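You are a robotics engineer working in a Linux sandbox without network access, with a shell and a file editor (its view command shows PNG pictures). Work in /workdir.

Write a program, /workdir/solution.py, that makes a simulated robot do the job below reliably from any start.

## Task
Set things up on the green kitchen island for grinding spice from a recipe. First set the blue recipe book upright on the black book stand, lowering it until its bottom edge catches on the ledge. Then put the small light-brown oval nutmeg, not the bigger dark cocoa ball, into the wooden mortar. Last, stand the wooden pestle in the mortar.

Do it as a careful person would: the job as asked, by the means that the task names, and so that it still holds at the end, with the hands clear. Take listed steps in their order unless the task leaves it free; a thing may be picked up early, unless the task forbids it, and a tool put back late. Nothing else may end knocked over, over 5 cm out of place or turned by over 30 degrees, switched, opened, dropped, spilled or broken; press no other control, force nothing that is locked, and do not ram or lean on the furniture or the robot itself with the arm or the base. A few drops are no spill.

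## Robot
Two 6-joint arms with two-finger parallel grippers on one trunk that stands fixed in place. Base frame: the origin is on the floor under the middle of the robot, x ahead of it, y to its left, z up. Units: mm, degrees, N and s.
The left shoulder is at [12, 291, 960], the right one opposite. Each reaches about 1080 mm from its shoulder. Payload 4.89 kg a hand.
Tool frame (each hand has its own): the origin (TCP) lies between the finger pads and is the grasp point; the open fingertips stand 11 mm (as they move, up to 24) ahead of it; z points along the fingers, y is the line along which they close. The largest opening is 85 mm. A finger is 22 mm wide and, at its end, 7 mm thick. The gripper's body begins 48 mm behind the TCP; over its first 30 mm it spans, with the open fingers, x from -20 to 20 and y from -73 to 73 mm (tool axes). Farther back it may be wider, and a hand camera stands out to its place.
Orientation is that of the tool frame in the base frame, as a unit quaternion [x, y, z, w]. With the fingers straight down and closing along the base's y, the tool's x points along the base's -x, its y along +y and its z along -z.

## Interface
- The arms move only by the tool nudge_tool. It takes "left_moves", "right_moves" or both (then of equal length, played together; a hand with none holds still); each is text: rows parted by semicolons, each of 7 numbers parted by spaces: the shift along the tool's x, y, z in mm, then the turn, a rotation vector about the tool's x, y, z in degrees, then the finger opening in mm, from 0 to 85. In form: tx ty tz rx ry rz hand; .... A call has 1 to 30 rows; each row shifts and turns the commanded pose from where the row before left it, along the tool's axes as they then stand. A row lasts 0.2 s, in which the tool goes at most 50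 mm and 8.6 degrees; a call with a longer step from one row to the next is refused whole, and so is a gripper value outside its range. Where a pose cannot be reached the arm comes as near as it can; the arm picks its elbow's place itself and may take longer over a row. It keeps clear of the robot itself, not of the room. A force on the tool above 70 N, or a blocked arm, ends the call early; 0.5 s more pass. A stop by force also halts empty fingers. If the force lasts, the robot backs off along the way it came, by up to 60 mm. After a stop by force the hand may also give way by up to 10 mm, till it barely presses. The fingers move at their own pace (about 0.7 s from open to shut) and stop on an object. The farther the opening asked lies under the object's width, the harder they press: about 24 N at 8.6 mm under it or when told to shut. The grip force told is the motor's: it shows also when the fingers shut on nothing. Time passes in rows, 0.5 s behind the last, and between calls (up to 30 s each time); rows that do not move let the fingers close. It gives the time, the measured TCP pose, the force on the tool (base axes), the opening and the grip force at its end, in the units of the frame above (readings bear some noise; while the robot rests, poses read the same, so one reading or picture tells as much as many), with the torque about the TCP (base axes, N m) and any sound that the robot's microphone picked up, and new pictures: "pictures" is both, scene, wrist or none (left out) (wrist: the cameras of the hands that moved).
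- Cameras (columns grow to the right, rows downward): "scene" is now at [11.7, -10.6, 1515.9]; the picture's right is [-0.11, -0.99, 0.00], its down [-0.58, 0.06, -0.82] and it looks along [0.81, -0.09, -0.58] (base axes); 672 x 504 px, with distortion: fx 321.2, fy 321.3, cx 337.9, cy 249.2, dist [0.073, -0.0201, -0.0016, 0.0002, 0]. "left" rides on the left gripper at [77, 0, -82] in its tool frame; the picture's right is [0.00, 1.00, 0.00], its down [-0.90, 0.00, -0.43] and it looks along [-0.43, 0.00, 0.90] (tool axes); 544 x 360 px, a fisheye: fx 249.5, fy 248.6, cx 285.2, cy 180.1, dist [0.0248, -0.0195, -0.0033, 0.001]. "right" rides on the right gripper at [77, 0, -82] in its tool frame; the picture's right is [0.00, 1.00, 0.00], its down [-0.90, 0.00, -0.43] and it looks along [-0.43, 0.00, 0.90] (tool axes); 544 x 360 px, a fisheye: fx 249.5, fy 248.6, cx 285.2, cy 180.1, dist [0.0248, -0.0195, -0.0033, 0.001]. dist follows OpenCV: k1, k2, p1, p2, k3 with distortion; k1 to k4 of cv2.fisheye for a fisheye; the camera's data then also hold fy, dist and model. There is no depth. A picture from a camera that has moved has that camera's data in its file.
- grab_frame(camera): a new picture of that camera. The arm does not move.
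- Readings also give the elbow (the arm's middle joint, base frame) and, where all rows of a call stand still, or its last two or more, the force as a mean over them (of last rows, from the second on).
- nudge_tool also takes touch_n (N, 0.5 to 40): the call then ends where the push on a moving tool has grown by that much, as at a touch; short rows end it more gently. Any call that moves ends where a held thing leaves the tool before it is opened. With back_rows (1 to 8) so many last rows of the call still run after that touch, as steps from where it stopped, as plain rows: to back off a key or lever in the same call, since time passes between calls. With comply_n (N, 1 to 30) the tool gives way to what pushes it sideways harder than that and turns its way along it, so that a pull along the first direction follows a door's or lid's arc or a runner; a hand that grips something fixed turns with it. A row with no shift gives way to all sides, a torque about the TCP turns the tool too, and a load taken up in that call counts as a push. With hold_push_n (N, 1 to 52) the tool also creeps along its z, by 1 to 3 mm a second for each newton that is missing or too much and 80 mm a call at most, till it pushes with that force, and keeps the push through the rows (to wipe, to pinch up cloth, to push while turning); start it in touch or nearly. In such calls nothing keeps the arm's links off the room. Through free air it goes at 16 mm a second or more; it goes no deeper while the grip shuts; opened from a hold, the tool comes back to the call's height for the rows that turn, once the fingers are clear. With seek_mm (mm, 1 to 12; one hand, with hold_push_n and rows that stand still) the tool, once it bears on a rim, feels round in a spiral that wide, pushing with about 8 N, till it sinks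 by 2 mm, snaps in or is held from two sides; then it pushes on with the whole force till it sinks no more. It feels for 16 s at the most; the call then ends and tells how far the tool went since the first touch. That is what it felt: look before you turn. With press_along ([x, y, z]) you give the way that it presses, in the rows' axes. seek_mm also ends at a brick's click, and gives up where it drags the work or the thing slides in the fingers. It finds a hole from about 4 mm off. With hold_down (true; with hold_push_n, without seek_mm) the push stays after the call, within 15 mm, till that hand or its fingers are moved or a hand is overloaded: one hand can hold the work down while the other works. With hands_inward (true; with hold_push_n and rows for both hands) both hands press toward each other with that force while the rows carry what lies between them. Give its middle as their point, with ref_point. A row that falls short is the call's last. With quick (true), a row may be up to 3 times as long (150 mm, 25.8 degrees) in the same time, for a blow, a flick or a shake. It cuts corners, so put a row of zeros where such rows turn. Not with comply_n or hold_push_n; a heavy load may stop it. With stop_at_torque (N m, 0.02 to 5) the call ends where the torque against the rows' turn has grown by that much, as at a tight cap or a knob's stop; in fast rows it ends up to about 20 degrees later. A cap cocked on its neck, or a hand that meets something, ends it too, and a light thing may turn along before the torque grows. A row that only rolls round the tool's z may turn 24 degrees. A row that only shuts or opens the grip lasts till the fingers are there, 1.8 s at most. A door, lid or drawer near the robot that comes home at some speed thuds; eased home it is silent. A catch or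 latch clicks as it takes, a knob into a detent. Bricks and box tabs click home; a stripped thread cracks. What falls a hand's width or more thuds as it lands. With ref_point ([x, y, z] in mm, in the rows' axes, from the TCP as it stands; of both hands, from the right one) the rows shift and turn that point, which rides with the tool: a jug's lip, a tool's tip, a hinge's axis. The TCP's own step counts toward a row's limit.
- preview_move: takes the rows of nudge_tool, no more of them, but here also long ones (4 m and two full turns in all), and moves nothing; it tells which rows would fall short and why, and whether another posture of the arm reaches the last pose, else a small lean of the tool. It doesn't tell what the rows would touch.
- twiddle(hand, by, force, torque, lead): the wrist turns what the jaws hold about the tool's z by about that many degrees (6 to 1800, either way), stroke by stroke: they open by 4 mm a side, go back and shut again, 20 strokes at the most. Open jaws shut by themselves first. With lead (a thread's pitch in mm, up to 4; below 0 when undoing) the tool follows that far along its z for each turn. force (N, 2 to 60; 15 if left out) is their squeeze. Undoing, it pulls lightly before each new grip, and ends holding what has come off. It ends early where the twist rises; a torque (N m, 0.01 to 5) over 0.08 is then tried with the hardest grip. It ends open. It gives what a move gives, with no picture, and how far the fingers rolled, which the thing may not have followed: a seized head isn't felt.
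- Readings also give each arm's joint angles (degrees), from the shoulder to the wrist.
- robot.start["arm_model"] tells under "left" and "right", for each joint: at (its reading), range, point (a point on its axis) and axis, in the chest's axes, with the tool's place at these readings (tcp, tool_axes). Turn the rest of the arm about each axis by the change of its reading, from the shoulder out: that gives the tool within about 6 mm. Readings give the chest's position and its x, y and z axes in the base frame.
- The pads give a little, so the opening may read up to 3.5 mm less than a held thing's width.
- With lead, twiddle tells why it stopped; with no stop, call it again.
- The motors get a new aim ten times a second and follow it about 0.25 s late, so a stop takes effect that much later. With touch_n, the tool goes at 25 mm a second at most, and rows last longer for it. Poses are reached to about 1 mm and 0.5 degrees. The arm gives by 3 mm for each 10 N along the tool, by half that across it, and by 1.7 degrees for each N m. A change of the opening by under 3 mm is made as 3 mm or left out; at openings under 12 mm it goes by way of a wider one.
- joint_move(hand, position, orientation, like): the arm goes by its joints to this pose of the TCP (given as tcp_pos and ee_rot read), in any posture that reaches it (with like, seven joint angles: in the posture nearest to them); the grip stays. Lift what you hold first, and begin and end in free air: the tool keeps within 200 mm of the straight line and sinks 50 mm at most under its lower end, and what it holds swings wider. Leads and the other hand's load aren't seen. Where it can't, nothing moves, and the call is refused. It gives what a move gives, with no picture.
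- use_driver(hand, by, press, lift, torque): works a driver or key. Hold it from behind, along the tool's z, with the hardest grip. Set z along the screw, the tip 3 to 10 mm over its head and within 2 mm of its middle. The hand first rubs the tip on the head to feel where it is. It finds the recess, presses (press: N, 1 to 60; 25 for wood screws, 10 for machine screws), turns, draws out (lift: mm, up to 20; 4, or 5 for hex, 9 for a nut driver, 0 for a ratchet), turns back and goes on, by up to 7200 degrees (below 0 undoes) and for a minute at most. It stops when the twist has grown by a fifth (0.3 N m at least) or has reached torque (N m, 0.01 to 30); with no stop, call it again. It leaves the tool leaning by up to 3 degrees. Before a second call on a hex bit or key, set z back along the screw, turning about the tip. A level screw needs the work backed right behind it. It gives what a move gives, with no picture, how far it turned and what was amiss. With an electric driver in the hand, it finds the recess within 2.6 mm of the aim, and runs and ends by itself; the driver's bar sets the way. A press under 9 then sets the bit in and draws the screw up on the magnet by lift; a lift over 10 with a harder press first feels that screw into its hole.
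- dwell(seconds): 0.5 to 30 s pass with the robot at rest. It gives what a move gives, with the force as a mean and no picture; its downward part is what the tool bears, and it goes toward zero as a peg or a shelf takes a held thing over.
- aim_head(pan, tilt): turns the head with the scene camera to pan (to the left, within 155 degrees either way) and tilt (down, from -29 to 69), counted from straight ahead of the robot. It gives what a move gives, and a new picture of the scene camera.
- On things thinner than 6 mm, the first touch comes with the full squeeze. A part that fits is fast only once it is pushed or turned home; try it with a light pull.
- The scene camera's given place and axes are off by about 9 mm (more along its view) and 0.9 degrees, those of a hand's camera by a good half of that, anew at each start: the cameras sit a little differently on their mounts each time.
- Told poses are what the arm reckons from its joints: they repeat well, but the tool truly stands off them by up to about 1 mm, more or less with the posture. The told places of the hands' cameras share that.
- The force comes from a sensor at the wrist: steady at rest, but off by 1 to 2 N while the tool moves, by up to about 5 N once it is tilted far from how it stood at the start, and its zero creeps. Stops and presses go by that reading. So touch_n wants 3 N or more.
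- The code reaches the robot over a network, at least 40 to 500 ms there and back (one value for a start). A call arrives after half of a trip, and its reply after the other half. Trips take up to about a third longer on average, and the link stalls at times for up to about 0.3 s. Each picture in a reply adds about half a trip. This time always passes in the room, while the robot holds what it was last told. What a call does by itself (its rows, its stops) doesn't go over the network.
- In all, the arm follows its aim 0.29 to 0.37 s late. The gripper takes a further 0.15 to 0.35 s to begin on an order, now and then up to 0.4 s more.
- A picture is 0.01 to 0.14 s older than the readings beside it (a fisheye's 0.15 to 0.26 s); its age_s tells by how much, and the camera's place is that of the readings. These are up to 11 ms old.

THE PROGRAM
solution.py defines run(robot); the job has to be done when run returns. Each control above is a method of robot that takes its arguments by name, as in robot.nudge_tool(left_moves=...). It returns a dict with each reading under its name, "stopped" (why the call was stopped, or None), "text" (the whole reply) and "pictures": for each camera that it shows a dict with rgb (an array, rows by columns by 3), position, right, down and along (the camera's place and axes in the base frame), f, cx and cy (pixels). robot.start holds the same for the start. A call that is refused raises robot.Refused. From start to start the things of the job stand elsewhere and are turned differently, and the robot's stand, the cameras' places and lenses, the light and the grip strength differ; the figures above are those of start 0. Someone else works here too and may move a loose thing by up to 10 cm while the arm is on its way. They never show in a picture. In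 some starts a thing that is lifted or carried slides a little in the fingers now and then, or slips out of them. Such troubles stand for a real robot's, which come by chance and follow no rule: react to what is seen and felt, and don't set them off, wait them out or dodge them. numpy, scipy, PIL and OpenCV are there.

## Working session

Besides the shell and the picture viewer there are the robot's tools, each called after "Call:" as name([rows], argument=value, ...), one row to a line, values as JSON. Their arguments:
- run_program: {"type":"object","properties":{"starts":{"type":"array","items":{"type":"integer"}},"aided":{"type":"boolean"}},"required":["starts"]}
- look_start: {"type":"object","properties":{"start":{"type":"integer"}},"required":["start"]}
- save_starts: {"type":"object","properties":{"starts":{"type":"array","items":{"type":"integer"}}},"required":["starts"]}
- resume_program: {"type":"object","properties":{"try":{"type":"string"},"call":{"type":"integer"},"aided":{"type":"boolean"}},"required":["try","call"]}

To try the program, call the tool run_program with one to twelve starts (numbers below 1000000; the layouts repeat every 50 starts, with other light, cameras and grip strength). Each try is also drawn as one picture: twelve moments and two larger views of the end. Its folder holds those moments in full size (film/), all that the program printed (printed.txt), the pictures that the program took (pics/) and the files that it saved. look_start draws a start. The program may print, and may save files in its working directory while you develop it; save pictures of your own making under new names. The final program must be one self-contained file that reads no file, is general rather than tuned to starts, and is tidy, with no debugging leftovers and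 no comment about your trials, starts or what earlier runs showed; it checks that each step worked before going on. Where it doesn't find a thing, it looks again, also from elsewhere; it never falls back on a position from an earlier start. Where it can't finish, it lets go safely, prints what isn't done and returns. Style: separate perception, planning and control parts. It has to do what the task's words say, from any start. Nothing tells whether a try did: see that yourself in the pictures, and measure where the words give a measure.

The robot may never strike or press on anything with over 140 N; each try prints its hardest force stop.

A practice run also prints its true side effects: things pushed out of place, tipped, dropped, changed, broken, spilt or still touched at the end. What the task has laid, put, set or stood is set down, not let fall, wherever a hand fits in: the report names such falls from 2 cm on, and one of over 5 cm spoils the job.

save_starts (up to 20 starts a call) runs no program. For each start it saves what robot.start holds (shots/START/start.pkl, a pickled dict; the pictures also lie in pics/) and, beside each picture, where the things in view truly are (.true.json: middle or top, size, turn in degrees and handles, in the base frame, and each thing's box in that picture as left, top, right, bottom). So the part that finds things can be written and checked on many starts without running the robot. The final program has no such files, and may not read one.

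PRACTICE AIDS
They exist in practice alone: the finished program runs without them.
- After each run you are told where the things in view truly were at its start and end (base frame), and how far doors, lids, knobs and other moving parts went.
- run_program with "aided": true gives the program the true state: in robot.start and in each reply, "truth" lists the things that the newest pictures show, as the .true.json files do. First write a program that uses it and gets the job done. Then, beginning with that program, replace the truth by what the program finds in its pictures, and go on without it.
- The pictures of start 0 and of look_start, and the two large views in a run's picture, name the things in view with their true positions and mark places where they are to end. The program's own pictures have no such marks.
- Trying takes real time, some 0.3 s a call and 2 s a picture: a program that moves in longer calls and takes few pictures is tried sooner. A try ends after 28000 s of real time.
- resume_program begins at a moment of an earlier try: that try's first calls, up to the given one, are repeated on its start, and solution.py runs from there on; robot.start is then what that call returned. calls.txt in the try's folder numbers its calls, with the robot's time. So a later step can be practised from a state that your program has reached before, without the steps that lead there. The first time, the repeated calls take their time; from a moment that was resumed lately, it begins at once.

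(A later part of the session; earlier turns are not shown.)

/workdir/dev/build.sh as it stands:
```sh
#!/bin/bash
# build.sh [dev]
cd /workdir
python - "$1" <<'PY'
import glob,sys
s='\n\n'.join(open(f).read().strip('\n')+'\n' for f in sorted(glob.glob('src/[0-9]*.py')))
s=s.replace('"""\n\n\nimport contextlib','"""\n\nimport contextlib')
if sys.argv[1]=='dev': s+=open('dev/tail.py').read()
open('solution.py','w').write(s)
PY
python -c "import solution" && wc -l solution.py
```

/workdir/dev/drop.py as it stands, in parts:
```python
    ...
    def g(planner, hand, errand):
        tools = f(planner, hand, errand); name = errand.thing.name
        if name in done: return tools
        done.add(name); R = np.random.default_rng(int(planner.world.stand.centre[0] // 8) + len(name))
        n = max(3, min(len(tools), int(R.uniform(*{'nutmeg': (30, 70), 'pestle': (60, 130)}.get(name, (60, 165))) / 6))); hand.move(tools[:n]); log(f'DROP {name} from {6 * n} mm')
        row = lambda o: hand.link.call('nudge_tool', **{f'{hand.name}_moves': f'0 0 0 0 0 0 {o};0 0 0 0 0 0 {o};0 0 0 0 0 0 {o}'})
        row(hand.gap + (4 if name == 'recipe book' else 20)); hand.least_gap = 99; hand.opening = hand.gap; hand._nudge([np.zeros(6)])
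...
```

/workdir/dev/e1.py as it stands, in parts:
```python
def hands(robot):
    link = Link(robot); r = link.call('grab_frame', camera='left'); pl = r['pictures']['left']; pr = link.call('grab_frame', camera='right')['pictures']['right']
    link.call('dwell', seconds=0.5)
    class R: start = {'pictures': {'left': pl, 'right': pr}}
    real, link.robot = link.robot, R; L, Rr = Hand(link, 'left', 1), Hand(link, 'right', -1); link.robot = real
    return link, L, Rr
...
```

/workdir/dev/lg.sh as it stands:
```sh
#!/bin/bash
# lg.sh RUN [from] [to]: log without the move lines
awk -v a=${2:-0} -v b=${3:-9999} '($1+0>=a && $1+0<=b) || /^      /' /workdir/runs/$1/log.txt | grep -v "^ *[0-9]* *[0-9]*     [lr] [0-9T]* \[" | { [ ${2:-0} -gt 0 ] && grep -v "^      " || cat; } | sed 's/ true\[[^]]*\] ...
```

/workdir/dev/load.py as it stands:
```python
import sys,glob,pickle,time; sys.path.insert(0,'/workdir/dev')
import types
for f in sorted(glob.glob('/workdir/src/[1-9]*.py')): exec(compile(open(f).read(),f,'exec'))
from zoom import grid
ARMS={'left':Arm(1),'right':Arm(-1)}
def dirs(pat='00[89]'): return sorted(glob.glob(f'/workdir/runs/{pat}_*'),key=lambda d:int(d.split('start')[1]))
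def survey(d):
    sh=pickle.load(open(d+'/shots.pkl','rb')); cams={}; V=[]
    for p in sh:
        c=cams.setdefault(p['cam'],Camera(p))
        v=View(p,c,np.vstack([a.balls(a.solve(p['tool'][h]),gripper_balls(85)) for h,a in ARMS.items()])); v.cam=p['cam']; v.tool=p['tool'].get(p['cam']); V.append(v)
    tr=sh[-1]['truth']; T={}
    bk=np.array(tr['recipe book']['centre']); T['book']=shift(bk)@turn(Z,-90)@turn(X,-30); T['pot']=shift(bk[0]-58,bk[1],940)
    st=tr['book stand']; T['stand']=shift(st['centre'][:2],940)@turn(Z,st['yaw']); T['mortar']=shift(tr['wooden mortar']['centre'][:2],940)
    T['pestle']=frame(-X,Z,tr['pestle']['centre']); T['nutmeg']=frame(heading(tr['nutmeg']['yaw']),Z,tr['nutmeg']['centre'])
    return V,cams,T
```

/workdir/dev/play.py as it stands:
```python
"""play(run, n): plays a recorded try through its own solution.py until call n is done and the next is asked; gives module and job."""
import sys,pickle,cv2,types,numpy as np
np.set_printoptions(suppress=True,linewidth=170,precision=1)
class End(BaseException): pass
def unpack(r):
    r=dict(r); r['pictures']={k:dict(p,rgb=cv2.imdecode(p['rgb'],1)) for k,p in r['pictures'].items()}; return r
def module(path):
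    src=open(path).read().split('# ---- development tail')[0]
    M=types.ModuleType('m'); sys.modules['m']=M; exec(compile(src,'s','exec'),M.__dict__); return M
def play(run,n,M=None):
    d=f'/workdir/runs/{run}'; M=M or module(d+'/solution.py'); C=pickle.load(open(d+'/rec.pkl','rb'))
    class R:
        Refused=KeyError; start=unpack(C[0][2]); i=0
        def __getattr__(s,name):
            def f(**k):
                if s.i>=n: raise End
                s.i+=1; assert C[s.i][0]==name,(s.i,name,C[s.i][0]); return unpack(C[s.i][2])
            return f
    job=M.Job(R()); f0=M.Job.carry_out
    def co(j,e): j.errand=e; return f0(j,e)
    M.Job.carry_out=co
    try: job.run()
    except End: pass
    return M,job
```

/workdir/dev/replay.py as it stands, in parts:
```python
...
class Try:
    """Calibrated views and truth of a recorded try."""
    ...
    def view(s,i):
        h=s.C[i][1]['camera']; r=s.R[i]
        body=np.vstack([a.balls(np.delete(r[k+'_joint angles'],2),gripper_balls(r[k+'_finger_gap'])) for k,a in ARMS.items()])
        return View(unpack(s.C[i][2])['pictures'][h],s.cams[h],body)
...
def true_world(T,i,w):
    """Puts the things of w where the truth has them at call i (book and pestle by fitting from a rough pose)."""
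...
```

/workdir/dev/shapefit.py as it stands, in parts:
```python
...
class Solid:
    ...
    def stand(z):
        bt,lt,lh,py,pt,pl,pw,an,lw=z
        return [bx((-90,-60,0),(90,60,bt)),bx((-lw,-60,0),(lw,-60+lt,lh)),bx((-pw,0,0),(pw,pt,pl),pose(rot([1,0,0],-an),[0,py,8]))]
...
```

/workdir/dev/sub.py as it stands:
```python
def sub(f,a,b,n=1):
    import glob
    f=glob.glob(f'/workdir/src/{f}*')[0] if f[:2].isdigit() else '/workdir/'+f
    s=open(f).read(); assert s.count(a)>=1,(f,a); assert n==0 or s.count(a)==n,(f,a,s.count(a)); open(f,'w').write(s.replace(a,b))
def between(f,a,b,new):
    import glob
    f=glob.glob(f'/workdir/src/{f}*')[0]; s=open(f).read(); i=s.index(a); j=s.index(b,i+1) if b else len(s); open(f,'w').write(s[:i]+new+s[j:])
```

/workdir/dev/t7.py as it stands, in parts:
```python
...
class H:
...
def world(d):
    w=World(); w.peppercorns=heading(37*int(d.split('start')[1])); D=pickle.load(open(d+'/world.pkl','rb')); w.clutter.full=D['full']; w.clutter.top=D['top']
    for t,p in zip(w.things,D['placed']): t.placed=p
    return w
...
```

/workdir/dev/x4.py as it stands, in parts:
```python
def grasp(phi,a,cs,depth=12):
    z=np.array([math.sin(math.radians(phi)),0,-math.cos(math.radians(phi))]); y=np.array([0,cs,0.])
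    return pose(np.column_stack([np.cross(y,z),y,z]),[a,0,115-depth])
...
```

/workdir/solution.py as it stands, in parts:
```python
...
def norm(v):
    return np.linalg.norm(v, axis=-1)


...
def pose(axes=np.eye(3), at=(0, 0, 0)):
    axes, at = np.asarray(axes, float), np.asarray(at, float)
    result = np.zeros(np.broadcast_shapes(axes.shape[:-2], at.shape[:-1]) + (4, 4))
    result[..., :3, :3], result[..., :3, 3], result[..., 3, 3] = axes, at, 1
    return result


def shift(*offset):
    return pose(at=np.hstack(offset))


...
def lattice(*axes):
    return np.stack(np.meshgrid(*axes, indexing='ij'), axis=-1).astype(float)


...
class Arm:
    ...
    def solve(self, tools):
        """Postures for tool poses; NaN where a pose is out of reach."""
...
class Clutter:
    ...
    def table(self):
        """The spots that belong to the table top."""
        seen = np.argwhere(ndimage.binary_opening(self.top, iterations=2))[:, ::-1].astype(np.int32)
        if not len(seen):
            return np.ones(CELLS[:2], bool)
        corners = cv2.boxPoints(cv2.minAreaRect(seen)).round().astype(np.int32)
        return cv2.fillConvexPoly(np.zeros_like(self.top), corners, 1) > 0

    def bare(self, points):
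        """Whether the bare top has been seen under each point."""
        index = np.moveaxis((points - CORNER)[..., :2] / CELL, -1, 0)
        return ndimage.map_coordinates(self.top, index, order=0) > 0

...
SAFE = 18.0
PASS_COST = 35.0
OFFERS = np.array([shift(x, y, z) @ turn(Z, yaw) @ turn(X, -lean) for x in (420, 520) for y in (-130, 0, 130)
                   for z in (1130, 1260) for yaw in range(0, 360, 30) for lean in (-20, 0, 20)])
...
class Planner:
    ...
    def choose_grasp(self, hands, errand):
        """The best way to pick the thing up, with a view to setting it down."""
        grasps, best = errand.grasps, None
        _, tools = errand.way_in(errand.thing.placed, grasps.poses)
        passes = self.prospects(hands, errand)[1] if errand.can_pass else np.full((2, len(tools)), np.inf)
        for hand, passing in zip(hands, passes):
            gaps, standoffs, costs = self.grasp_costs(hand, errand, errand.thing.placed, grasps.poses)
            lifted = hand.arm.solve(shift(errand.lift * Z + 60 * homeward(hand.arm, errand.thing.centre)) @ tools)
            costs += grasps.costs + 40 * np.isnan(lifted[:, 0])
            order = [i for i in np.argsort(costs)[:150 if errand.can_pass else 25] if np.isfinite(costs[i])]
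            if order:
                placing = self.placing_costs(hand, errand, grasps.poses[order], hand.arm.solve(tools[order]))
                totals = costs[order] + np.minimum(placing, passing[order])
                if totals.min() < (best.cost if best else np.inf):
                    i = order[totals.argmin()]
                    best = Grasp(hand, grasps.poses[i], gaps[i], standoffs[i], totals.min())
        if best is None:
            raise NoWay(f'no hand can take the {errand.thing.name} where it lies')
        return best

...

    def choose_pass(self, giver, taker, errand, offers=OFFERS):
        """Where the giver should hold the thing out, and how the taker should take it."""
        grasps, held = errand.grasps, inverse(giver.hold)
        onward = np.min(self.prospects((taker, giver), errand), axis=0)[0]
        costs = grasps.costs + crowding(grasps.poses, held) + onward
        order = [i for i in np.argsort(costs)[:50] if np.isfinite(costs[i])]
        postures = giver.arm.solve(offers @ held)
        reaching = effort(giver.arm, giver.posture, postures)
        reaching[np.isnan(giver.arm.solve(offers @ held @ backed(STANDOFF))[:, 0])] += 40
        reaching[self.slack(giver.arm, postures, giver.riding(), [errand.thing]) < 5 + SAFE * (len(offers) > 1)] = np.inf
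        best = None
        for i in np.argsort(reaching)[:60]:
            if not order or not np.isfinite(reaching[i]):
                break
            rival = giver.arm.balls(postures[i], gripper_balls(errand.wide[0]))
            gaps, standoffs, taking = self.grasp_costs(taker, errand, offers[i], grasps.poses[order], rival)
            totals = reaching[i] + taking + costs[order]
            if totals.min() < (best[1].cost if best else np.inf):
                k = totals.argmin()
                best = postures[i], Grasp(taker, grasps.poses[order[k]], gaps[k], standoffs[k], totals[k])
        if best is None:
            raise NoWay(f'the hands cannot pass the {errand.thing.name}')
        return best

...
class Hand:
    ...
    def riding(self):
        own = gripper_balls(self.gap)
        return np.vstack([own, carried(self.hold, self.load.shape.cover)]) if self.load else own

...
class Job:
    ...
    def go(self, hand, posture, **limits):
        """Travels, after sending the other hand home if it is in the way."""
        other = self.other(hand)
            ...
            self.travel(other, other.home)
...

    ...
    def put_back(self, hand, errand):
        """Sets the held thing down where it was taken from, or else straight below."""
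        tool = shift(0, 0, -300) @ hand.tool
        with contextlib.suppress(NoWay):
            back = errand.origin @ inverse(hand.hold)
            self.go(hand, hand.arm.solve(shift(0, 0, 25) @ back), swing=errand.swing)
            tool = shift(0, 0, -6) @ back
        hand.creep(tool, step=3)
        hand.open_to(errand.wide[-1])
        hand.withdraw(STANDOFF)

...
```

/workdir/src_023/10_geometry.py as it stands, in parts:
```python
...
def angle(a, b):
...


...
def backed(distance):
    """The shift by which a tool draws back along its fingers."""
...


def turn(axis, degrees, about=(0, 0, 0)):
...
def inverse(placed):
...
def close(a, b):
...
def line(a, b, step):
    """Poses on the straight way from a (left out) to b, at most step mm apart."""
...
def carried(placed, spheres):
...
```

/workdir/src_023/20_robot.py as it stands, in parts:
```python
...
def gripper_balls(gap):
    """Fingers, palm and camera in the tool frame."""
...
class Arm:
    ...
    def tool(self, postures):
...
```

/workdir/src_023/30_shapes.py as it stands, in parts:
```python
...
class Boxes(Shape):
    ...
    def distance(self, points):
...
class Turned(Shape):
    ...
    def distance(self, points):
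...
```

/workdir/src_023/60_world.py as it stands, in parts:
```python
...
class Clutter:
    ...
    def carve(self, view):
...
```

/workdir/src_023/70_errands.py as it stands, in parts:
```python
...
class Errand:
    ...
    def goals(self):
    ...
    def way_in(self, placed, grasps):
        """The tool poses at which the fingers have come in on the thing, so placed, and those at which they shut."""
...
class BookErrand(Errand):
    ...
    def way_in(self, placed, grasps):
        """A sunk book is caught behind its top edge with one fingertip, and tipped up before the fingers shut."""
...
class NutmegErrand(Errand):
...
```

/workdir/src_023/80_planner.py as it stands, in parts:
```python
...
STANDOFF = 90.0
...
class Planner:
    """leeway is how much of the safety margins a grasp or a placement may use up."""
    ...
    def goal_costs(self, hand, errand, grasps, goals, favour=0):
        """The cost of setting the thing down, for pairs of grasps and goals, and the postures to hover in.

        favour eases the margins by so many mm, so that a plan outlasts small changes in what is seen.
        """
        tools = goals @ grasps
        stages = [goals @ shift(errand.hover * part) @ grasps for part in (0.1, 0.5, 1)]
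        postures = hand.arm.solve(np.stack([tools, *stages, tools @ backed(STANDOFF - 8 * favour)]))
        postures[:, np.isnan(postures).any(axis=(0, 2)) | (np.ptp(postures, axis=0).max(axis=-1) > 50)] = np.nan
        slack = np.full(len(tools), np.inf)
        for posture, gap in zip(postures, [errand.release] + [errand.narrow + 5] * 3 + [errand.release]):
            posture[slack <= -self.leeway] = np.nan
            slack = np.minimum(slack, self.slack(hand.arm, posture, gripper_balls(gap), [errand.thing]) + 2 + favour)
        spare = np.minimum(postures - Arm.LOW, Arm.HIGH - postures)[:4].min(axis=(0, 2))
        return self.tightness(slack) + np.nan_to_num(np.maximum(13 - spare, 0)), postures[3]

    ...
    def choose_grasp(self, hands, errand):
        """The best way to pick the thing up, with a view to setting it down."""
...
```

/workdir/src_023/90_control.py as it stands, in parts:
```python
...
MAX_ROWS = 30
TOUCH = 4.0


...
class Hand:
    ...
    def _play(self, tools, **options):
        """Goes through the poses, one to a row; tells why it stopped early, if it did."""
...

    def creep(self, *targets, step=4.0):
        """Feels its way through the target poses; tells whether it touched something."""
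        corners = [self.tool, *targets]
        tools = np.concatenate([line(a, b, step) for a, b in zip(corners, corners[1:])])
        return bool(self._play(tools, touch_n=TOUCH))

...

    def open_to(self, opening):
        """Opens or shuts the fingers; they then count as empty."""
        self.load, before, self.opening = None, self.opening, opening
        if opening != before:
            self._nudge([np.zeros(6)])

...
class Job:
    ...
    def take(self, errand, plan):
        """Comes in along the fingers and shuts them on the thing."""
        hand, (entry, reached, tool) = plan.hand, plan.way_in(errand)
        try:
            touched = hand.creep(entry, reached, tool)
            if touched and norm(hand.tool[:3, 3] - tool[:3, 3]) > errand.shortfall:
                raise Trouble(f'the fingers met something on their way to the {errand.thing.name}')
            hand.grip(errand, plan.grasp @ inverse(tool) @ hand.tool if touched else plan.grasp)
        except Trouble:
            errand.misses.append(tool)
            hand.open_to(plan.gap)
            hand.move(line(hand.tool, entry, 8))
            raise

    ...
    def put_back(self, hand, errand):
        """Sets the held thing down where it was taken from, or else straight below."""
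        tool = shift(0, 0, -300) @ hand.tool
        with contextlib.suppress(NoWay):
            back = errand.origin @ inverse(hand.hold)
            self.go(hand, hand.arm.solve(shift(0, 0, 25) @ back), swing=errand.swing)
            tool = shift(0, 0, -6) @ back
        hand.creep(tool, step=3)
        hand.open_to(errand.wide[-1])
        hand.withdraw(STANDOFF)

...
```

```bash
cd /workdir; dev/lg.sh 023_start136 91 140 | grep "grasp\|goal\|PRINT\|locate nut"; dev/lg.sh 023_start104 84 150 | grep -v "locate mortar" | head -30; cd dev; cat > t54.py <<'EOF'
from play import *
M,job=play('023_start136',139)
h=job.hands[0]; P=job.planner; e=job.errand; w=job.world
print('leeway',P.leeway,'tool z',h.tool[:3,2].round(2),'y',h.tool[:3,1].round(2),h.tool[:3,3],'mortar',w.mortar.centre,'pep',w.peppercorns)
B=M.carried(h.tool,M.gripper_balls(h.gap)); d=w.mortar.distance(B[:,:3],100)-B[:,3]; i=np.argsort(d)[:4]; print(d[i],M.gripper_balls(h.gap)[i])
G=e.goals(); c,_=P.goal_costs(h,e,M.inverse(h.hold),G.poses,2); t=c+G.costs
for i in np.argsort(t)[:6]: print((M.inverse(w.mortar.placed)@G.poses[i])[:3,3].round(),M.angle(G.poses[i][:3,0],M.Z).round(),c[i].round(),G.costs[i].round())
for i in np.argsort(c)[:4]: print('  roomiest',(M.inverse(w.mortar.placed)@G.poses[i])[:3,3].round(),M.angle(G.poses[i][:3,0],M.Z).round(),c[i].round(),G.costs[i].round())
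T=G.poses[t.argmin()]@M.inverse(h.hold); B=M.carried(T,M.gripper_balls(h.gap)); print('at goal',T[:3,3],(w.mortar.distance(B[:,:3],100)-B[:,3]).min())
EOF
python t54.py 2>&1 | grep -v Trying
```

```text
 91 266 PRINT Trying again: the nutmeg slipped out of the fingers.
 93 266 locate nutmeg v2 False [0.07/53 s0.55/79] err[-60 88 0] yaw-160.0 tilt149 up90 pep8/3.3
 95 273 locate nutmeg v3 False [0.03/128 s0.55/79] err[-60 88 0] yaw-160.0 tilt149 up90 pep8/3.3
 97 280 locate nutmeg v4 True [0.01/169 s0.61/112] err[ 0 -1 0] yaw-160.0 tilt149 up90 pep8/2.6
 97 280 PRINT Trying again: no hand can take the nutmeg where it lies.
106 308 locate nutmeg v4 True [0.78/154] err[-1 0 0] yaw-160.0 tilt149 up90 pep8/2.1
106 308 PRINT Trying again: no hand can take the nutmeg where it lies.
116 340 locate nutmeg v4 True [0.64/159] err[-1 0 0] yaw-160.0 tilt149 up90 pep8/1.7
116 340 grasp right cost105 gap46 so90 at[17 -5 9] z[-0.87 0.25 -0.43] phi-63 s1
124 378 locate nutmeg v2 True [0.75/78] err[-1 0 0] yaw-160.0 tilt149 up90 pep8/1.3
129 394 goal at[ 18 -10 51] up96
135 414 goal at[ 18 -11 51] up96
138 418 goal at[ 18 -10 51] up96
 84 237 PRINT Trying again: the nutmeg slipped out of the fingers.
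 86 237 locate nutmeg v2 False [0.05/80 s0.31/70 0.00/0] err[-145 63 0] yaw-136.0 tilt149 up90 pep15/3.7
 88 245 locate nutmeg v3 False [0.04/124 s0.33/67 0.31/30] err[-145 63 0] yaw-136.0 tilt149 up90 pep15/3.7
 91 257 locate nutmeg v4 False [0.03/165 s0.35/77 0.31/30] err[-145 63 0] yaw-136.0 tilt149 up90 pep15/3.7
 93 266 locate nutmeg v5 False [0.03/203 s0.46/121 0.31/30] err[-145 63 0] yaw-136.0 tilt149 up90 pep15/3.7
 95 273 SURVEY 
122 335 locate nutmeg v14 True [0.04/246 s0.77/194 0.37/66] err[0 1 0] yaw-136.0 tilt149 up90 pep9/5.0
122 335 PICK_UP nutmeg
122 335 grasp left cost24 gap46 so90 at[16 0 0] z[-1. 0. 0.] phi-90 s1
127 354 locate nutmeg v2 True [0.79/81] err[0 1 0] yaw-136.0 tilt149 up90 pep4/37.6
132 371 SET_DOWN nutmeg
132 371 goal at[-11 -18 51] up102
140 396 goal at[-10 -18 51] up102
143 402 goal at[-10 -18 51] up102
Traceback (most recent call last):
  File "/workdir/dev/t54.py", line 2, in <module>
    M,job=play('023_start136',139)
          ~~~~^^^^^^^^^^^^^^^^^^^^
  File "/workdir/dev/play.py", line 22, in play
    try: job.run()
         ~~~~~~~^^
  File "s", line 1862, in run
  File "/workdir/dev/play.py", line 20, in co
    def co(j,e): j.errand=e; return f0(j,e)
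                                    ~~^^^^^
  File "s", line 1838, in carry_out
  File "s", line 1710, in inspect
  File "s", line 1661, in watch
  File "s", line 1636, in travel
  File "s", line 1576, in follow
  File "s", line 1560, in move
  File "s", line 1551, in _play
  File "s", line 1534, in _nudge
  File "s", line 1492, in call
  File "/workdir/dev/play.py", line 17, in f
    s.i+=1; assert C[s.i][0]==name,(s.i,name,C[s.i][0]); return unpack(C[s.i][2])
                   ^^^^^^^^^^^^^^^
AssertionError: (37, 'nudge_tool', 'dwell')
```

```bash
cd /workdir/dev; cat > t54.py <<'EOF'
from replay import *
from t7 import H
T=Try('023_start136'); w=T.world(); true_world(T,124,w); P=Planner(w); P.leeway=6; e=NutmegErrand(w)
h=H('right'); h.hold=inverse(T.tool(128,'right'))@w.nutmeg.placed; h.load=w.nutmeg; h.gap=20; 
if h.hold[2,0]>0: h.hold=h.hold@turn(Z,180)
print(inverse(h.hold).round(2))
tool=T.tool(139,'right'); print('tool z',tool[:3,2],'y',tool[:3,1],tool[:3,3],'mortar',w.mortar.centre,'pep',w.peppercorns)
B=carried(tool,gripper_balls(h.gap)); d=w.mortar.distance(B[:,:3],100)-B[:,3]; i=np.argsort(d)[:3]; print(d[i],gripper_balls(h.gap)[i])
G=e.goals(); c,_=P.goal_costs(h,e,inverse(h.hold),G.poses,2); t=c+G.costs
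def d(i):
    B=carried(G.poses[i]@inverse(h.hold),gripper_balls(h.gap)); return ((inverse(w.mortar.placed)@G.poses[i])[:3,3].round(),angle(G.poses[i][:3,0],Z).round(),c[i].round(),G.costs[i].round(),(w.mortar.distance(B[:,:3],100)-B[:,3]).min().round())
for i in np.argsort(t)[:5]: print(*d(i))
for i in np.argsort(c)[:5]: print('  roomiest',*d(i))
EOF
python t54.py
```

```text
[[-0.5  0.  -0.9 17.4]
 [ 0.3 -0.9 -0.2  3.8]
 [-0.8 -0.4  0.5 -9.2]
 [ 0.   0.   0.   1. ]]
tool z [ 0.6 -0.  -0.8] y [ 0.   1.  -0.1] [ 793.2  156.9 1023.5] mortar [788.  167.  992.5] pep [ 1.8 -3.6  0. ]
[2.7 4.5 4.6] [[  5.  -41.4 -37.1   7.5]
 [  7.  -35.7 -26.7   7. ]
 [  5.  -35.7 -26.7   7.5]]
[ 18. -10.  51.] 6.0 21.0 8.0 -6.0
[ 18. -10.  51.] 12.0 27.0 7.0 -9.0
[21.  0. 51.] 6.0 21.0 14.0 -6.0
[21.  0. 51.] 0.0 21.0 15.0 -5.0
[15. -8. 51.] 6.0 21.0 16.0 -6.0
  roomiest [12.  0. 51.] 0.0 19.0 33.0 -5.0
  roomiest [10.  6. 51.] 0.0 19.0 39.0 -5.0
  roomiest [17.  0. 51.] 0.0 20.0 23.0 -5.0
  roomiest [15.  8. 51.] 0.0 20.0 29.0 -5.0
  roomiest [21.  0. 51.] 0.0 21.0 15.0 -5.0
```

```bash
cd /workdir/dev; python - <<'EOF'
from sub import *
sub('80','''        slack = np.full(len(tools), np.inf)
''','''        spheres = carried(tools, gripper_balls(errand.release))
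        fits = np.min(errand.target.distance(spheres[..., :3], 50) - spheres[..., 3], axis=-1) > -1.5 - favour
        slack = np.where(fits, np.inf, -np.inf)
''')
sub('80','''        favour eases the margins by so many mm, so that a plan outlasts small changes in what is seen.
''','''        favour eases the margins by so many mm, so that a plan outlasts small changes in what is seen.
        No leeway lets the gripper reach into the target itself.
''')
between('90','    def creep(self','    def open_to','''    def creep(self, *targets, step=4.0, force=TOUCH):
        """Feels its way through the target poses; tells whether it touched something."""
        corners = [self.tool, *targets]
        tools = np.concatenate([line(a, b, step) for a, b in zip(corners, corners[1:])])
        return bool(self._play(tools, touch_n=force))

    def withdraw(self):
        """Draws the fingers straight back, as far as the arm reaches and nothing is in the way."""
        self.creep(self.tool @ backed(STANDOFF), step=5, force=NUDGE)

''')
sub('90','TOUCH = 4.0\n','TOUCH, NUDGE = 4.0, 12.0\n')
sub('90','.withdraw(STANDOFF)','.withdraw()',3)
sub('90','touched = hand.creep(entry, reached, tool)','touched = hand.creep(entry, reached) or (not close(reached, tool) and hand.creep(tool, force=NUDGE))')
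EOF
cat > t55.py <<'EOF'
from replay import *
from t7 import H
T=Try('023_start136'); w=T.world(); true_world(T,124,w); P=Planner(w); e=NutmegErrand(w)
for i in T.shots:
    if 97<i<117: w.clutter.carve(T.view(i))
for P.leeway in (0,3,6,9,12):
    try: g=P.choose_grasp([H('left'),H('right')],e); print(P.leeway,g.hand.name,g.cost,g.grasp[:3,2],g.way_in(e)[2][:3,2:].T)
    except NoWay as x: print(P.leeway,x)
EOF
python t55.py; timeout 400 python t7.py "[0,2,5,9,11,13,16,18,22]" | cut -c1-230
```

```text
0 no hand can take the nutmeg where it lies
3 no hand can take the nutmeg where it lies
6 no hand can take the nutmeg where it lies
9 no hand can take the nutmeg where it lies
12 no hand can take the nutmeg where it lies
 0 | r 40 g26 phi-45 a0 d21 s-1 ->7 L3/1020 sl10 t4 | l 15 g46  ->9 L2/368 sl24 t2 | l 16 g50  ->0 L3/740 sl17 t1
 2 | r 38 g26 phi45 a0 d21 s1 ->5 L4/864 sl9 t4 | l 18 g46  ->12 L2/728 sl25 t3 | l 14 g50  ->0 L4/708 sl7 t1
 5 | r 34 g26 phi-30 a0 d31 s-1 ->7 L4/1112 sl8 t4 | l 21 g46  ->14 L2/864 sl25 t4 | l 14 g50  ->0 L4/900 sl7 t1
 9 | r 85 g40 phi-75 a46 d21 s1 pass 18 phi0 a-46 d31 s1 ->4 L2/876 sl17 t11 | l 13 g46  ->9 L3/356 sl20 t1 | l 20 g50  ->0 L4/908 sl7 t1
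11 | r 58 g26 phi-60 a46 d21 s-1 ->7 L6/2396 sl10 t6 | l 17 g46  ->11 L2/476 sl22 t4 | l 34 g38  ->0 L3/768 sl5 t1
13 | r 43 g26 phi-45 a0 d21 s-1 ->5 L4/1200 sl9 t4 | l 16 g46  ->9 L2/736 sl25 t2 | l 14 g50  ->0 L3/692 sl7 t1
16 | l 290 g40 phi70 a-68 d21 s1 pass 211 phi-90 a44 d110 s-1 pass 208 phi-60 a62 d13 s1 !!there is no free way for the arm | l 25 g46  ->17 L2/924 sl25 t2 | l 23 g50  ->0 L4/924 sl8 t1
18 | r 24 g26 phi0 a0 d31 s1 ->4 L3/1004 sl9 t4 | l 15 g46  ->10 L2/604 sl20 t2 | l 13 g50  ->0 L2/724 sl4 t1
```

```bash
cd /workdir/dev; python - <<'EOF'
from sub import *
sub('80','PASS_COST = 35.0\n','PASS_COST, PARK_COST = 35.0, 200.0\n')
sub('80','np.full((2, len(tools)), np.inf)','np.full((2, len(tools)), PARK_COST)')
sub('80','''        """The best way to pick the thing up, with a view to setting it down."""''','''        """The best way to pick the thing up, with a view to setting it down, passing it on or parking it."""''')
sub('80','''    def choose_pass(self''','''    def choose_parking(self, hand, errand):
        """The tool pose that sets the held thing down as it lay: the book in its pot, others on the open table."""
        steps = [0] if errand.can_pass else range(-240, 241, 40)
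        offsets = lattice(steps, steps, [0]).reshape(-1, 3)
        places = pose(at=offsets) @ errand.origin
        tools = places @ inverse(hand.hold)
        room = self.slack(hand.arm, hand.arm.solve(shift(0, 0, 70) @ tools), hand.riding(), [errand.thing])
        around = places[:, None, :3, 3] + lattice((-70, 0, 70), (-70, 0, 70), [0]).reshape(-1, 3)
        return tools[np.argmax(room + 100 * self.world.clutter.bare(around).mean(axis=1) - norm(offsets) / 20)]

    def choose_pass(self''')
sub('90','''        """Sets the held thing down where it was taken from, or else straight below."""''','''        """Sets the held thing down where it can be taken anew, or else straight below."""''')
sub('90','back = errand.origin @ inverse(hand.hold)','back = self.planner.choose_parking(hand, errand)')
EOF
cat > park.py <<'EOF'

# ---- development only: the first grasp of each thing counts as useless ----
def _parks(log):
    f, p = Job.deliver, set()
    def g(job, hand, errand):
        if errand.thing.name in p: return f(job, hand, errand)
        p.add(errand.thing.name); job.go(hand, hand.arm.solve(shift(-60, 0, 60) @ hand.tool), swing=errand.swing); job.put_back(hand, errand)
    Job.deliver = g
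_instrument3 = instrument
def instrument(rec, log):
    _instrument3(rec, log); _parks(log)
EOF
cat >> t55.py <<'EOF'
h=g.hand; h.load=w.nutmeg; h.hold=inverse(g.grasp); h.gap=20; e.origin=w.nutmeg.placed; print(P.choose_parking(h,e)[:3,3],w.stand.centre,w.pot.centre,w.mortar.centre)
EOF
python t55.py; cd ..; dev/build.sh dev; cat dev/park.py >> solution.py; python -c "import solution"
```

```text
0 right 249.5085881151059 [-0.9 -0.3  0.4] [[  -0.3   -0.4   -0.9]
 [ 706.4 -210.3  967.3]]
3 right 249.5085881151059 [-0.9 -0.3  0.4] [[  -0.3   -0.4   -0.9]
 [ 706.4 -210.3  967.3]]
6 right 249.5085881151059 [-0.9 -0.3  0.4] [[  -0.3   -0.4   -0.9]
 [ 706.4 -210.3  967.3]]
9 right 249.5085881151059 [-0.9 -0.3  0.4] [[  -0.3   -0.4   -0.9]
 [ 706.4 -210.3  967.3]]
12 right 249.5085881151059 [-0.9 -0.3  0.4] [[  -0.3   -0.4   -0.9]
 [ 706.4 -210.3  967.3]]
[ 666.4 -130.3  967.3] [ 843.   -99.  1040.1] [ 630.3 -391.1 1020. ] [788.  167.  992.5]
1969 solution.py
```

Call:
run_program(starts=[153,156,162,169,173,178], aided=true)

```text
start 153: the program ran to its end; ended at 415 s after 154 calls; force stops 0; side effects: none; picture: runs/024_start153/film.png
truly, at the start (base frame, mm): recipe book middle [638.0, -340.0, 1048.0], turned -90.0 degrees; book stand middle [725.0, -18.0, 1041.0], turned -100.0 degrees; nutmeg middle [494.0, 337.0, 950.0], turned 81.0 degrees; wooden mortar middle [701.0, 231.0, 993.0], turned -143.0 degrees; pestle middle [809.0, 413.0, 961.0], turned -180.0 degrees
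truly, at the end (base frame, mm): recipe book middle [727.0, -24.0, 1059.0], turned -100.0 degrees; book stand middle [726.0, -18.0, 1041.0], turned -100.0 degrees; nutmeg middle [714.0, 258.0, 988.0], turned 64.0 degrees; wooden mortar middle [701.0, 231.0, 993.0], turned -143.0 degrees; pestle middle [685.0, 216.0, 1075.0], turned 170.0 degrees; soup pot middle [580.0, -340.0, 1020.0], turned 90.0 degrees
truly, parts that move: left island drawer slides from 0 (shut) to 343 (open) mm: 0 at the start, 0 to 0 on the way, 0 at the end
t415 calls155 real814 cpu67 mem428

start 156: the program ran to its end; ended at 518 s after 177 calls; force stops 0; side effects: none; picture: runs/024_start156/film.png
truly, at the start (base frame, mm): recipe book middle [638.0, -340.0, 1048.0], turned -90.0 degrees; book stand middle [762.0, -51.0, 1041.0], turned -30.0 degrees; nutmeg middle [444.0, 134.0, 950.0], turned -101.0 degrees; wooden mortar middle [702.0, 277.0, 993.0], turned 98.0 degrees; pestle middle [809.0, 414.0, 961.0], turned -180.0 degrees
truly, at the end (base frame, mm): recipe book middle [762.0, -45.0, 1060.0], turned -30.0 degrees; book stand middle [763.0, -50.0, 1041.0], turned -30.0 degrees; nutmeg middle [701.0, 252.0, 990.0], turned -76.0 degrees; wooden mortar middle [702.0, 277.0, 993.0], turned 98.0 degrees; pestle middle [701.0, 299.0, 1075.0], turned 49.0 degrees; soup pot middle [580.0, -340.0, 1020.0], turned 90.0 degrees
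truly, parts that move: left island drawer slides from 0 (shut) to 343 (open) mm: 0 at the start, 0 to 0 on the way, 0 at the end
t518 calls178 real1010 cpu87 mem440

start 162: the program ran to its end; ended at 558 s after 191 calls; force stops 0; side effects: none; picture: runs/024_start162/film.png
truly, at the start (base frame, mm): recipe book middle [688.0, -340.0, 1048.0], turned -90.0 degrees; book stand middle [903.0, -6.0, 1041.0], turned -176.0 degrees; nutmeg middle [528.0, 136.0, 950.0], turned -108.0 degrees; wooden mortar middle [841.0, 293.0, 993.0], turned -92.0 degrees; pestle middle [859.0, 414.0, 961.0], turned -180.0 degrees
truly, at the end (base frame, mm): recipe book middle [899.0, -11.0, 1060.0], turned -176.0 degrees; book stand middle [903.0, -7.0, 1041.0], turned -176.0 degrees; nutmeg middle [839.0, 321.0, 989.0], turned -97.0 degrees; wooden mortar middle [841.0, 293.0, 993.0], turned -92.0 degrees; pestle middle [846.0, 272.0, 1075.0], turned -137.0 degrees; soup pot middle [630.0, -340.0, 1020.0], turned 90.0 degrees
truly, parts that move: left island drawer slides from 0 (shut) to 343 (open) mm: 0 at the start, 0 to 0 on the way, 0 at the end
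t558 calls192 real1097 cpu105 mem432

start 169: the program ran to its end; ended at 511 s after 180 calls; force stops 0; side effects: none; picture: runs/024_start169/film.png
truly, at the start (base frame, mm): recipe book middle [588.0, -390.0, 1048.0], turned -90.0 degrees; book stand middle [808.0, -90.0, 1041.0], turned -105.0 degrees; nutmeg middle [412.0, 81.0, 950.0], turned -84.0 degrees; wooden mortar middle [661.0, 150.0, 993.0], turned 45.0 degrees; pestle middle [759.0, 363.0, 961.0], turned -180.0 degrees; cocoa ball middle [520.0, 230.0, 956.0], turned 90.0 degrees
truly, at the end (base frame, mm): recipe book middle [806.0, -106.0, 1059.0], turned -105.0 degrees; book stand middle [808.0, -90.0, 1041.0], turned -105.0 degrees; nutmeg middle [647.0, 131.0, 989.0], turned -109.0 degrees; wooden mortar middle [661.0, 150.0, 993.0], turned 45.0 degrees; pestle middle [670.0, 169.0, 1075.0], turned 0.0 degrees; soup pot middle [530.0, -390.0, 1020.0], turned 90.0 degrees; lid middle [710.0, 470.0, 1052.0], turned -100.0 degrees
truly, parts that move: left island drawer slides from 0 (shut) to 343 (open) mm: 0 at the start, 0 to 0 on the way, 0 at the end
123 Trying again: the pestle slipped out of the fingers.
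161 Trying again: the pestle did not come down on the mortar as it should.
t511 calls181 real1008 cpu76 mem412

start 173: the program ran to its end; ended at 453 s after 160 calls; force stops 0; side effects: none; picture: runs/024_start173/film.png
truly, at the start (base frame, mm): recipe book middle [638.0, -340.0, 1048.0], turned -90.0 degrees; book stand middle [719.0, -53.0, 1041.0], turned 158.0 degrees; nutmeg middle [621.0, 214.0, 950.0], turned 28.0 degrees; wooden mortar middle [762.0, 250.0, 993.0], turned 87.0 degrees; pestle middle [809.0, 414.0, 961.0], turned -180.0 degrees
truly, at the end (base frame, mm): recipe book middle [714.0, -59.0, 1061.0], turned 158.0 degrees; book stand middle [719.0, -53.0, 1041.0], turned 158.0 degrees; nutmeg middle [771.0, 231.0, 989.0], turned 91.0 degrees; wooden mortar middle [762.0, 250.0, 993.0], turned 87.0 degrees; pestle middle [759.0, 272.0, 1075.0], turned 41.0 degrees; soup pot middle [580.0, -340.0, 1020.0], turned 90.0 degrees
truly, parts that move: left island drawer slides from 0 (shut) to 343 (open) mm: 0 at the start, 0 to 0 on the way, 0 at the end
t453 calls161 real884 cpu76 mem443

start 178: the program ran to its end; ended at 428 s after 159 calls; force stops 0; side effects: none; picture: runs/024_start178/film.png
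truly, at the start (base frame, mm): recipe book middle [588.0, -390.0, 1048.0], turned -90.0 degrees; book stand middle [764.0, -95.0, 1041.0], turned -28.0 degrees; nutmeg middle [467.0, 8.0, 950.0], turned 162.0 degrees; wooden mortar middle [721.0, 95.0, 993.0], turned 98.0 degrees; pestle middle [759.0, 364.0, 961.0], turned -180.0 degrees
truly, at the end (base frame, mm): recipe book middle [763.0, -92.0, 1059.0], turned -28.0 degrees; book stand middle [764.0, -95.0, 1041.0], turned -28.0 degrees; wooden mortar middle [721.0, 95.0, 993.0], turned 97.0 degrees; pestle middle [717.0, 116.0, 1075.0], turned 49.0 degrees; soup pot middle [530.0, -390.0, 1020.0], turned 90.0 degrees; lid middle [710.0, 470.0, 1052.0], turned -100.0 degrees
truly, parts that move: left island drawer slides from 0 (shut) to 343 (open) mm: 0 at the start, 0 to 0 on the way, 0 at the end
t428 calls160 real835 cpu79 mem398
```

```bash
cd /workdir; rm -rf src_024; cp -r src src_024; grep -h -A4 "PUT_BACK" runs/024_start{153,169}/log.txt | grep "PUT\|T \[" | cut -c1-120; dev/lg.sh 024_start169 150 180 | grep -v "locate mortar\|goal"; dev/lg.sh 024_start169 48 75 | grep "goal\|follow\|PASS\|grasp\|locate book"; which pyflakes pylint ruff flake8; awk 'length>120' src/*.py | wc -l
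```

```text
 37   109 PUT_BACK recipe book
 39   115     r 11T [ 684 -341 1132] g0.00/16.0 32.9N F[-0.8, 0.7, -0.5] stopped in row 11 (right hand): the force on th
 41   121     r 19T [ 716 -404 1186] g26.0/26.5 0.2N F[-1.1, 0.8, 1.9] 
 80   228 PUT_BACK nutmeg
 82   234     l 11T [536 338 966] g17.5/20.0 5.5N F[-0.7, 0.0, 1.0] stopped in row 11 (left hand): the force on the tool
 84   239     l 18T [ 535  338 1056] g34.0/34.4 0.1N F[-0.1, -0.2, 0.2] 
122   327 PUT_BACK pestle
124   333     l 11T [628 372 970] g0.00/27.5 33.6N F[1.9, 1.4, -0.5] stopped in row 11 (left hand): the force on the too
126   339     l 18T [ 581  358 1046] g38.0/37.6 0.0N F[1.9, 1.5, 0.3] 
 37   117 PUT_BACK recipe book
 39   124     r 11T [ 629 -391 1122] g0.00/15.9 34.4N F[-0.6, -0.1, -5.2] stopped in row 11 (right hand): the force on t
 41   130     r 18T [ 667 -435 1189] g26.0/26.4 0.0N F[0.0, 1.0, -2.1] 
 82   243 PUT_BACK nutmeg
 85   255     l 11T [492  80 966] g17.5/20.1 8.3N F[0.4, -0.5, 1.7] stopped in row 11 (left hand): the force on the tool
134   379 PUT_BACK pestle
136   385     l 11T [664 334 965] g0.00/27.3 34.3N F[-2.3, 2.3, 4.4] stopped in row 11 (left hand): the force on the too
138   391     l 19T [ 600  329 1027] g38.0/38.4 0.1N F[-2.1, 2.5, 3.6] 
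153 434 follow True [0.33/73 0.57/68 0.59/70] [-2.5 -0.1 -2.9 0.2 8. 0.1] err[-1 0 1] yaw-155.0 tilt123
156 443 follow True [0.35/76 0.51/77 0.49/75] [2.9 0. 1.4 0.1 2.3 0. ] err[ 2 -1 5] yaw118.0 tilt90
160 453 follow True [0.31/47 0.43/56 0.42/56] [ 5.7 0.1 -12.7 0.1 -6.4 0.1] err[-2 2 19] yaw81.0 tilt89
161 459 PRINT Trying again: the pestle did not come down on the mortar as it should.
161 459 SET_DOWN pestle
165 463 follow True [0.14/78 0.45/72 0.46/70] [-7.5 0. 18.1 0. 5.9 0. ] err[ 2 -2 -1] yaw128.0 tilt90
168 469 follow True [0.47/79 0.42/80 0.51/79] [ 0.4 -0. 0.6 0. -0.3 -0. ] err[ 2 -1 -1] yaw87.0 tilt89
172 480 follow False [0.29/52 0.38/56 0.38/43] [ 0. -0. 0. -0. 0. -0.] err[ 2 -2 0] yaw84.0 tilt89
174 487 follow True [0.41/72 0.49/63 0.49/63] [-3.3 0.1 2.9 0. 1.6 0. ] err[ 1 -1 -4] yaw81.0 tilt89
178 496 locate pestle v2 True [0.52/46 s0.37/42 0.51/44] err[-2 0 -5] yaw0.0 tilt90 up2 pep15/7.2
 48 148 locate book v2 True [0.76/283] err[ 0 1 -1] yaw-90.0 tilt25 up42
 48 148 grasp right cost24 gap40 so90 at[ 0 0 84] z[-0.5 0. -0.87] phi-30 s-1
 52 158 locate book v2 True [0.73/277] err[ 0 1 -1] yaw-90.0 tilt25 up42
 56 180 goal at[ 0 -22 122] up12
 60 191 follow True [0.63/162 0.76/162] [ 4.6 -0.3 3.6 0.5 -2.9 -0.2] err[1 1 1] yaw-107.0 tilt8
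 60 191 goal at[ 15 -7 122] up14
 63 195 follow True [0.81/187 0.81/187] [-0.6 0.2 0.9 -0.2 0.3 0.1] err[1 1 0] yaw-113.0 tilt4
 63 195 goal at[ 15 -7 122] up14
 67 201 follow True [0.74/186 0.75/186] [-0.2 -0.1 -0. 0.1 0. -0.1] err[1 1 0] yaw-113.0 tilt4
 71 208 locate book v2 True [0.44/233 s0.74/290 0.75/290] err[1 1 0] yaw-105.0 tilt7 up25
 71 208 grasp left cost16 gap46 so90 at[16 0 0] z[-1. 0. 0.] phi-90 s1
13which: no pyflakes in (/usr/local/sbin:/usr/local/bin:/usr/sbin:/usr/bin:/sbin:/bin)
which: no pylint in (/usr/local/sbin:/usr/local/bin:/usr/sbin:/usr/bin:/sbin:/bin)
which: no ruff in (/usr/local/sbin:/usr/local/bin:/usr/sbin:/usr/bin:/sbin:/bin)
which: no flake8 in (/usr/local/sbin:/usr/local/bin:/usr/sbin:/usr/bin:/sbin:/bin)
```

```bash
cd /workdir; cat dev/build.sh; wc -l src/*.py; awk 'length>120 {print FILENAME": "FNR": "length}' src/*.py
```

```text
#!/bin/bash
# build.sh [dev]
cd /workdir
python - "$1" <<'PY'
import glob,sys
s='\n\n'.join(open(f).read().strip('\n')+'\n' for f in sorted(glob.glob('src/[0-9]*.py')))
s=s.replace('"""\n\n\nimport contextlib','"""\n\nimport contextlib')
if sys.argv[1]=='dev': s+=open('dev/tail.py').read()
open('solution.py','w').write(s)
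PY
python -c "import solution" && wc -l solution.py
    8 src/00_head.py
  140 src/10_geometry.py
  110 src/20_robot.py
  167 src/30_shapes.py
  115 src/40_views.py
  168 src/50_fit.py
  261 src/60_world.py
  170 src/70_errands.py
  340 src/80_planner.py
  399 src/90_control.py
 1878 total
src/30_shapes.py: 133: 121
src/30_shapes.py: 156: 122
src/40_views.py: 80: 123
src/40_views.py: 91: 123
src/40_views.py: 94: 121
src/60_world.py: 217: 126
src/60_world.py: 230: 121
src/70_errands.py: 69: 122
src/70_errands.py: 154: 123
src/70_errands.py: 170: 125
src/80_planner.py: 223: 121
src/80_planner.py: 257: 126
src/80_planner.py: 313: 125
```

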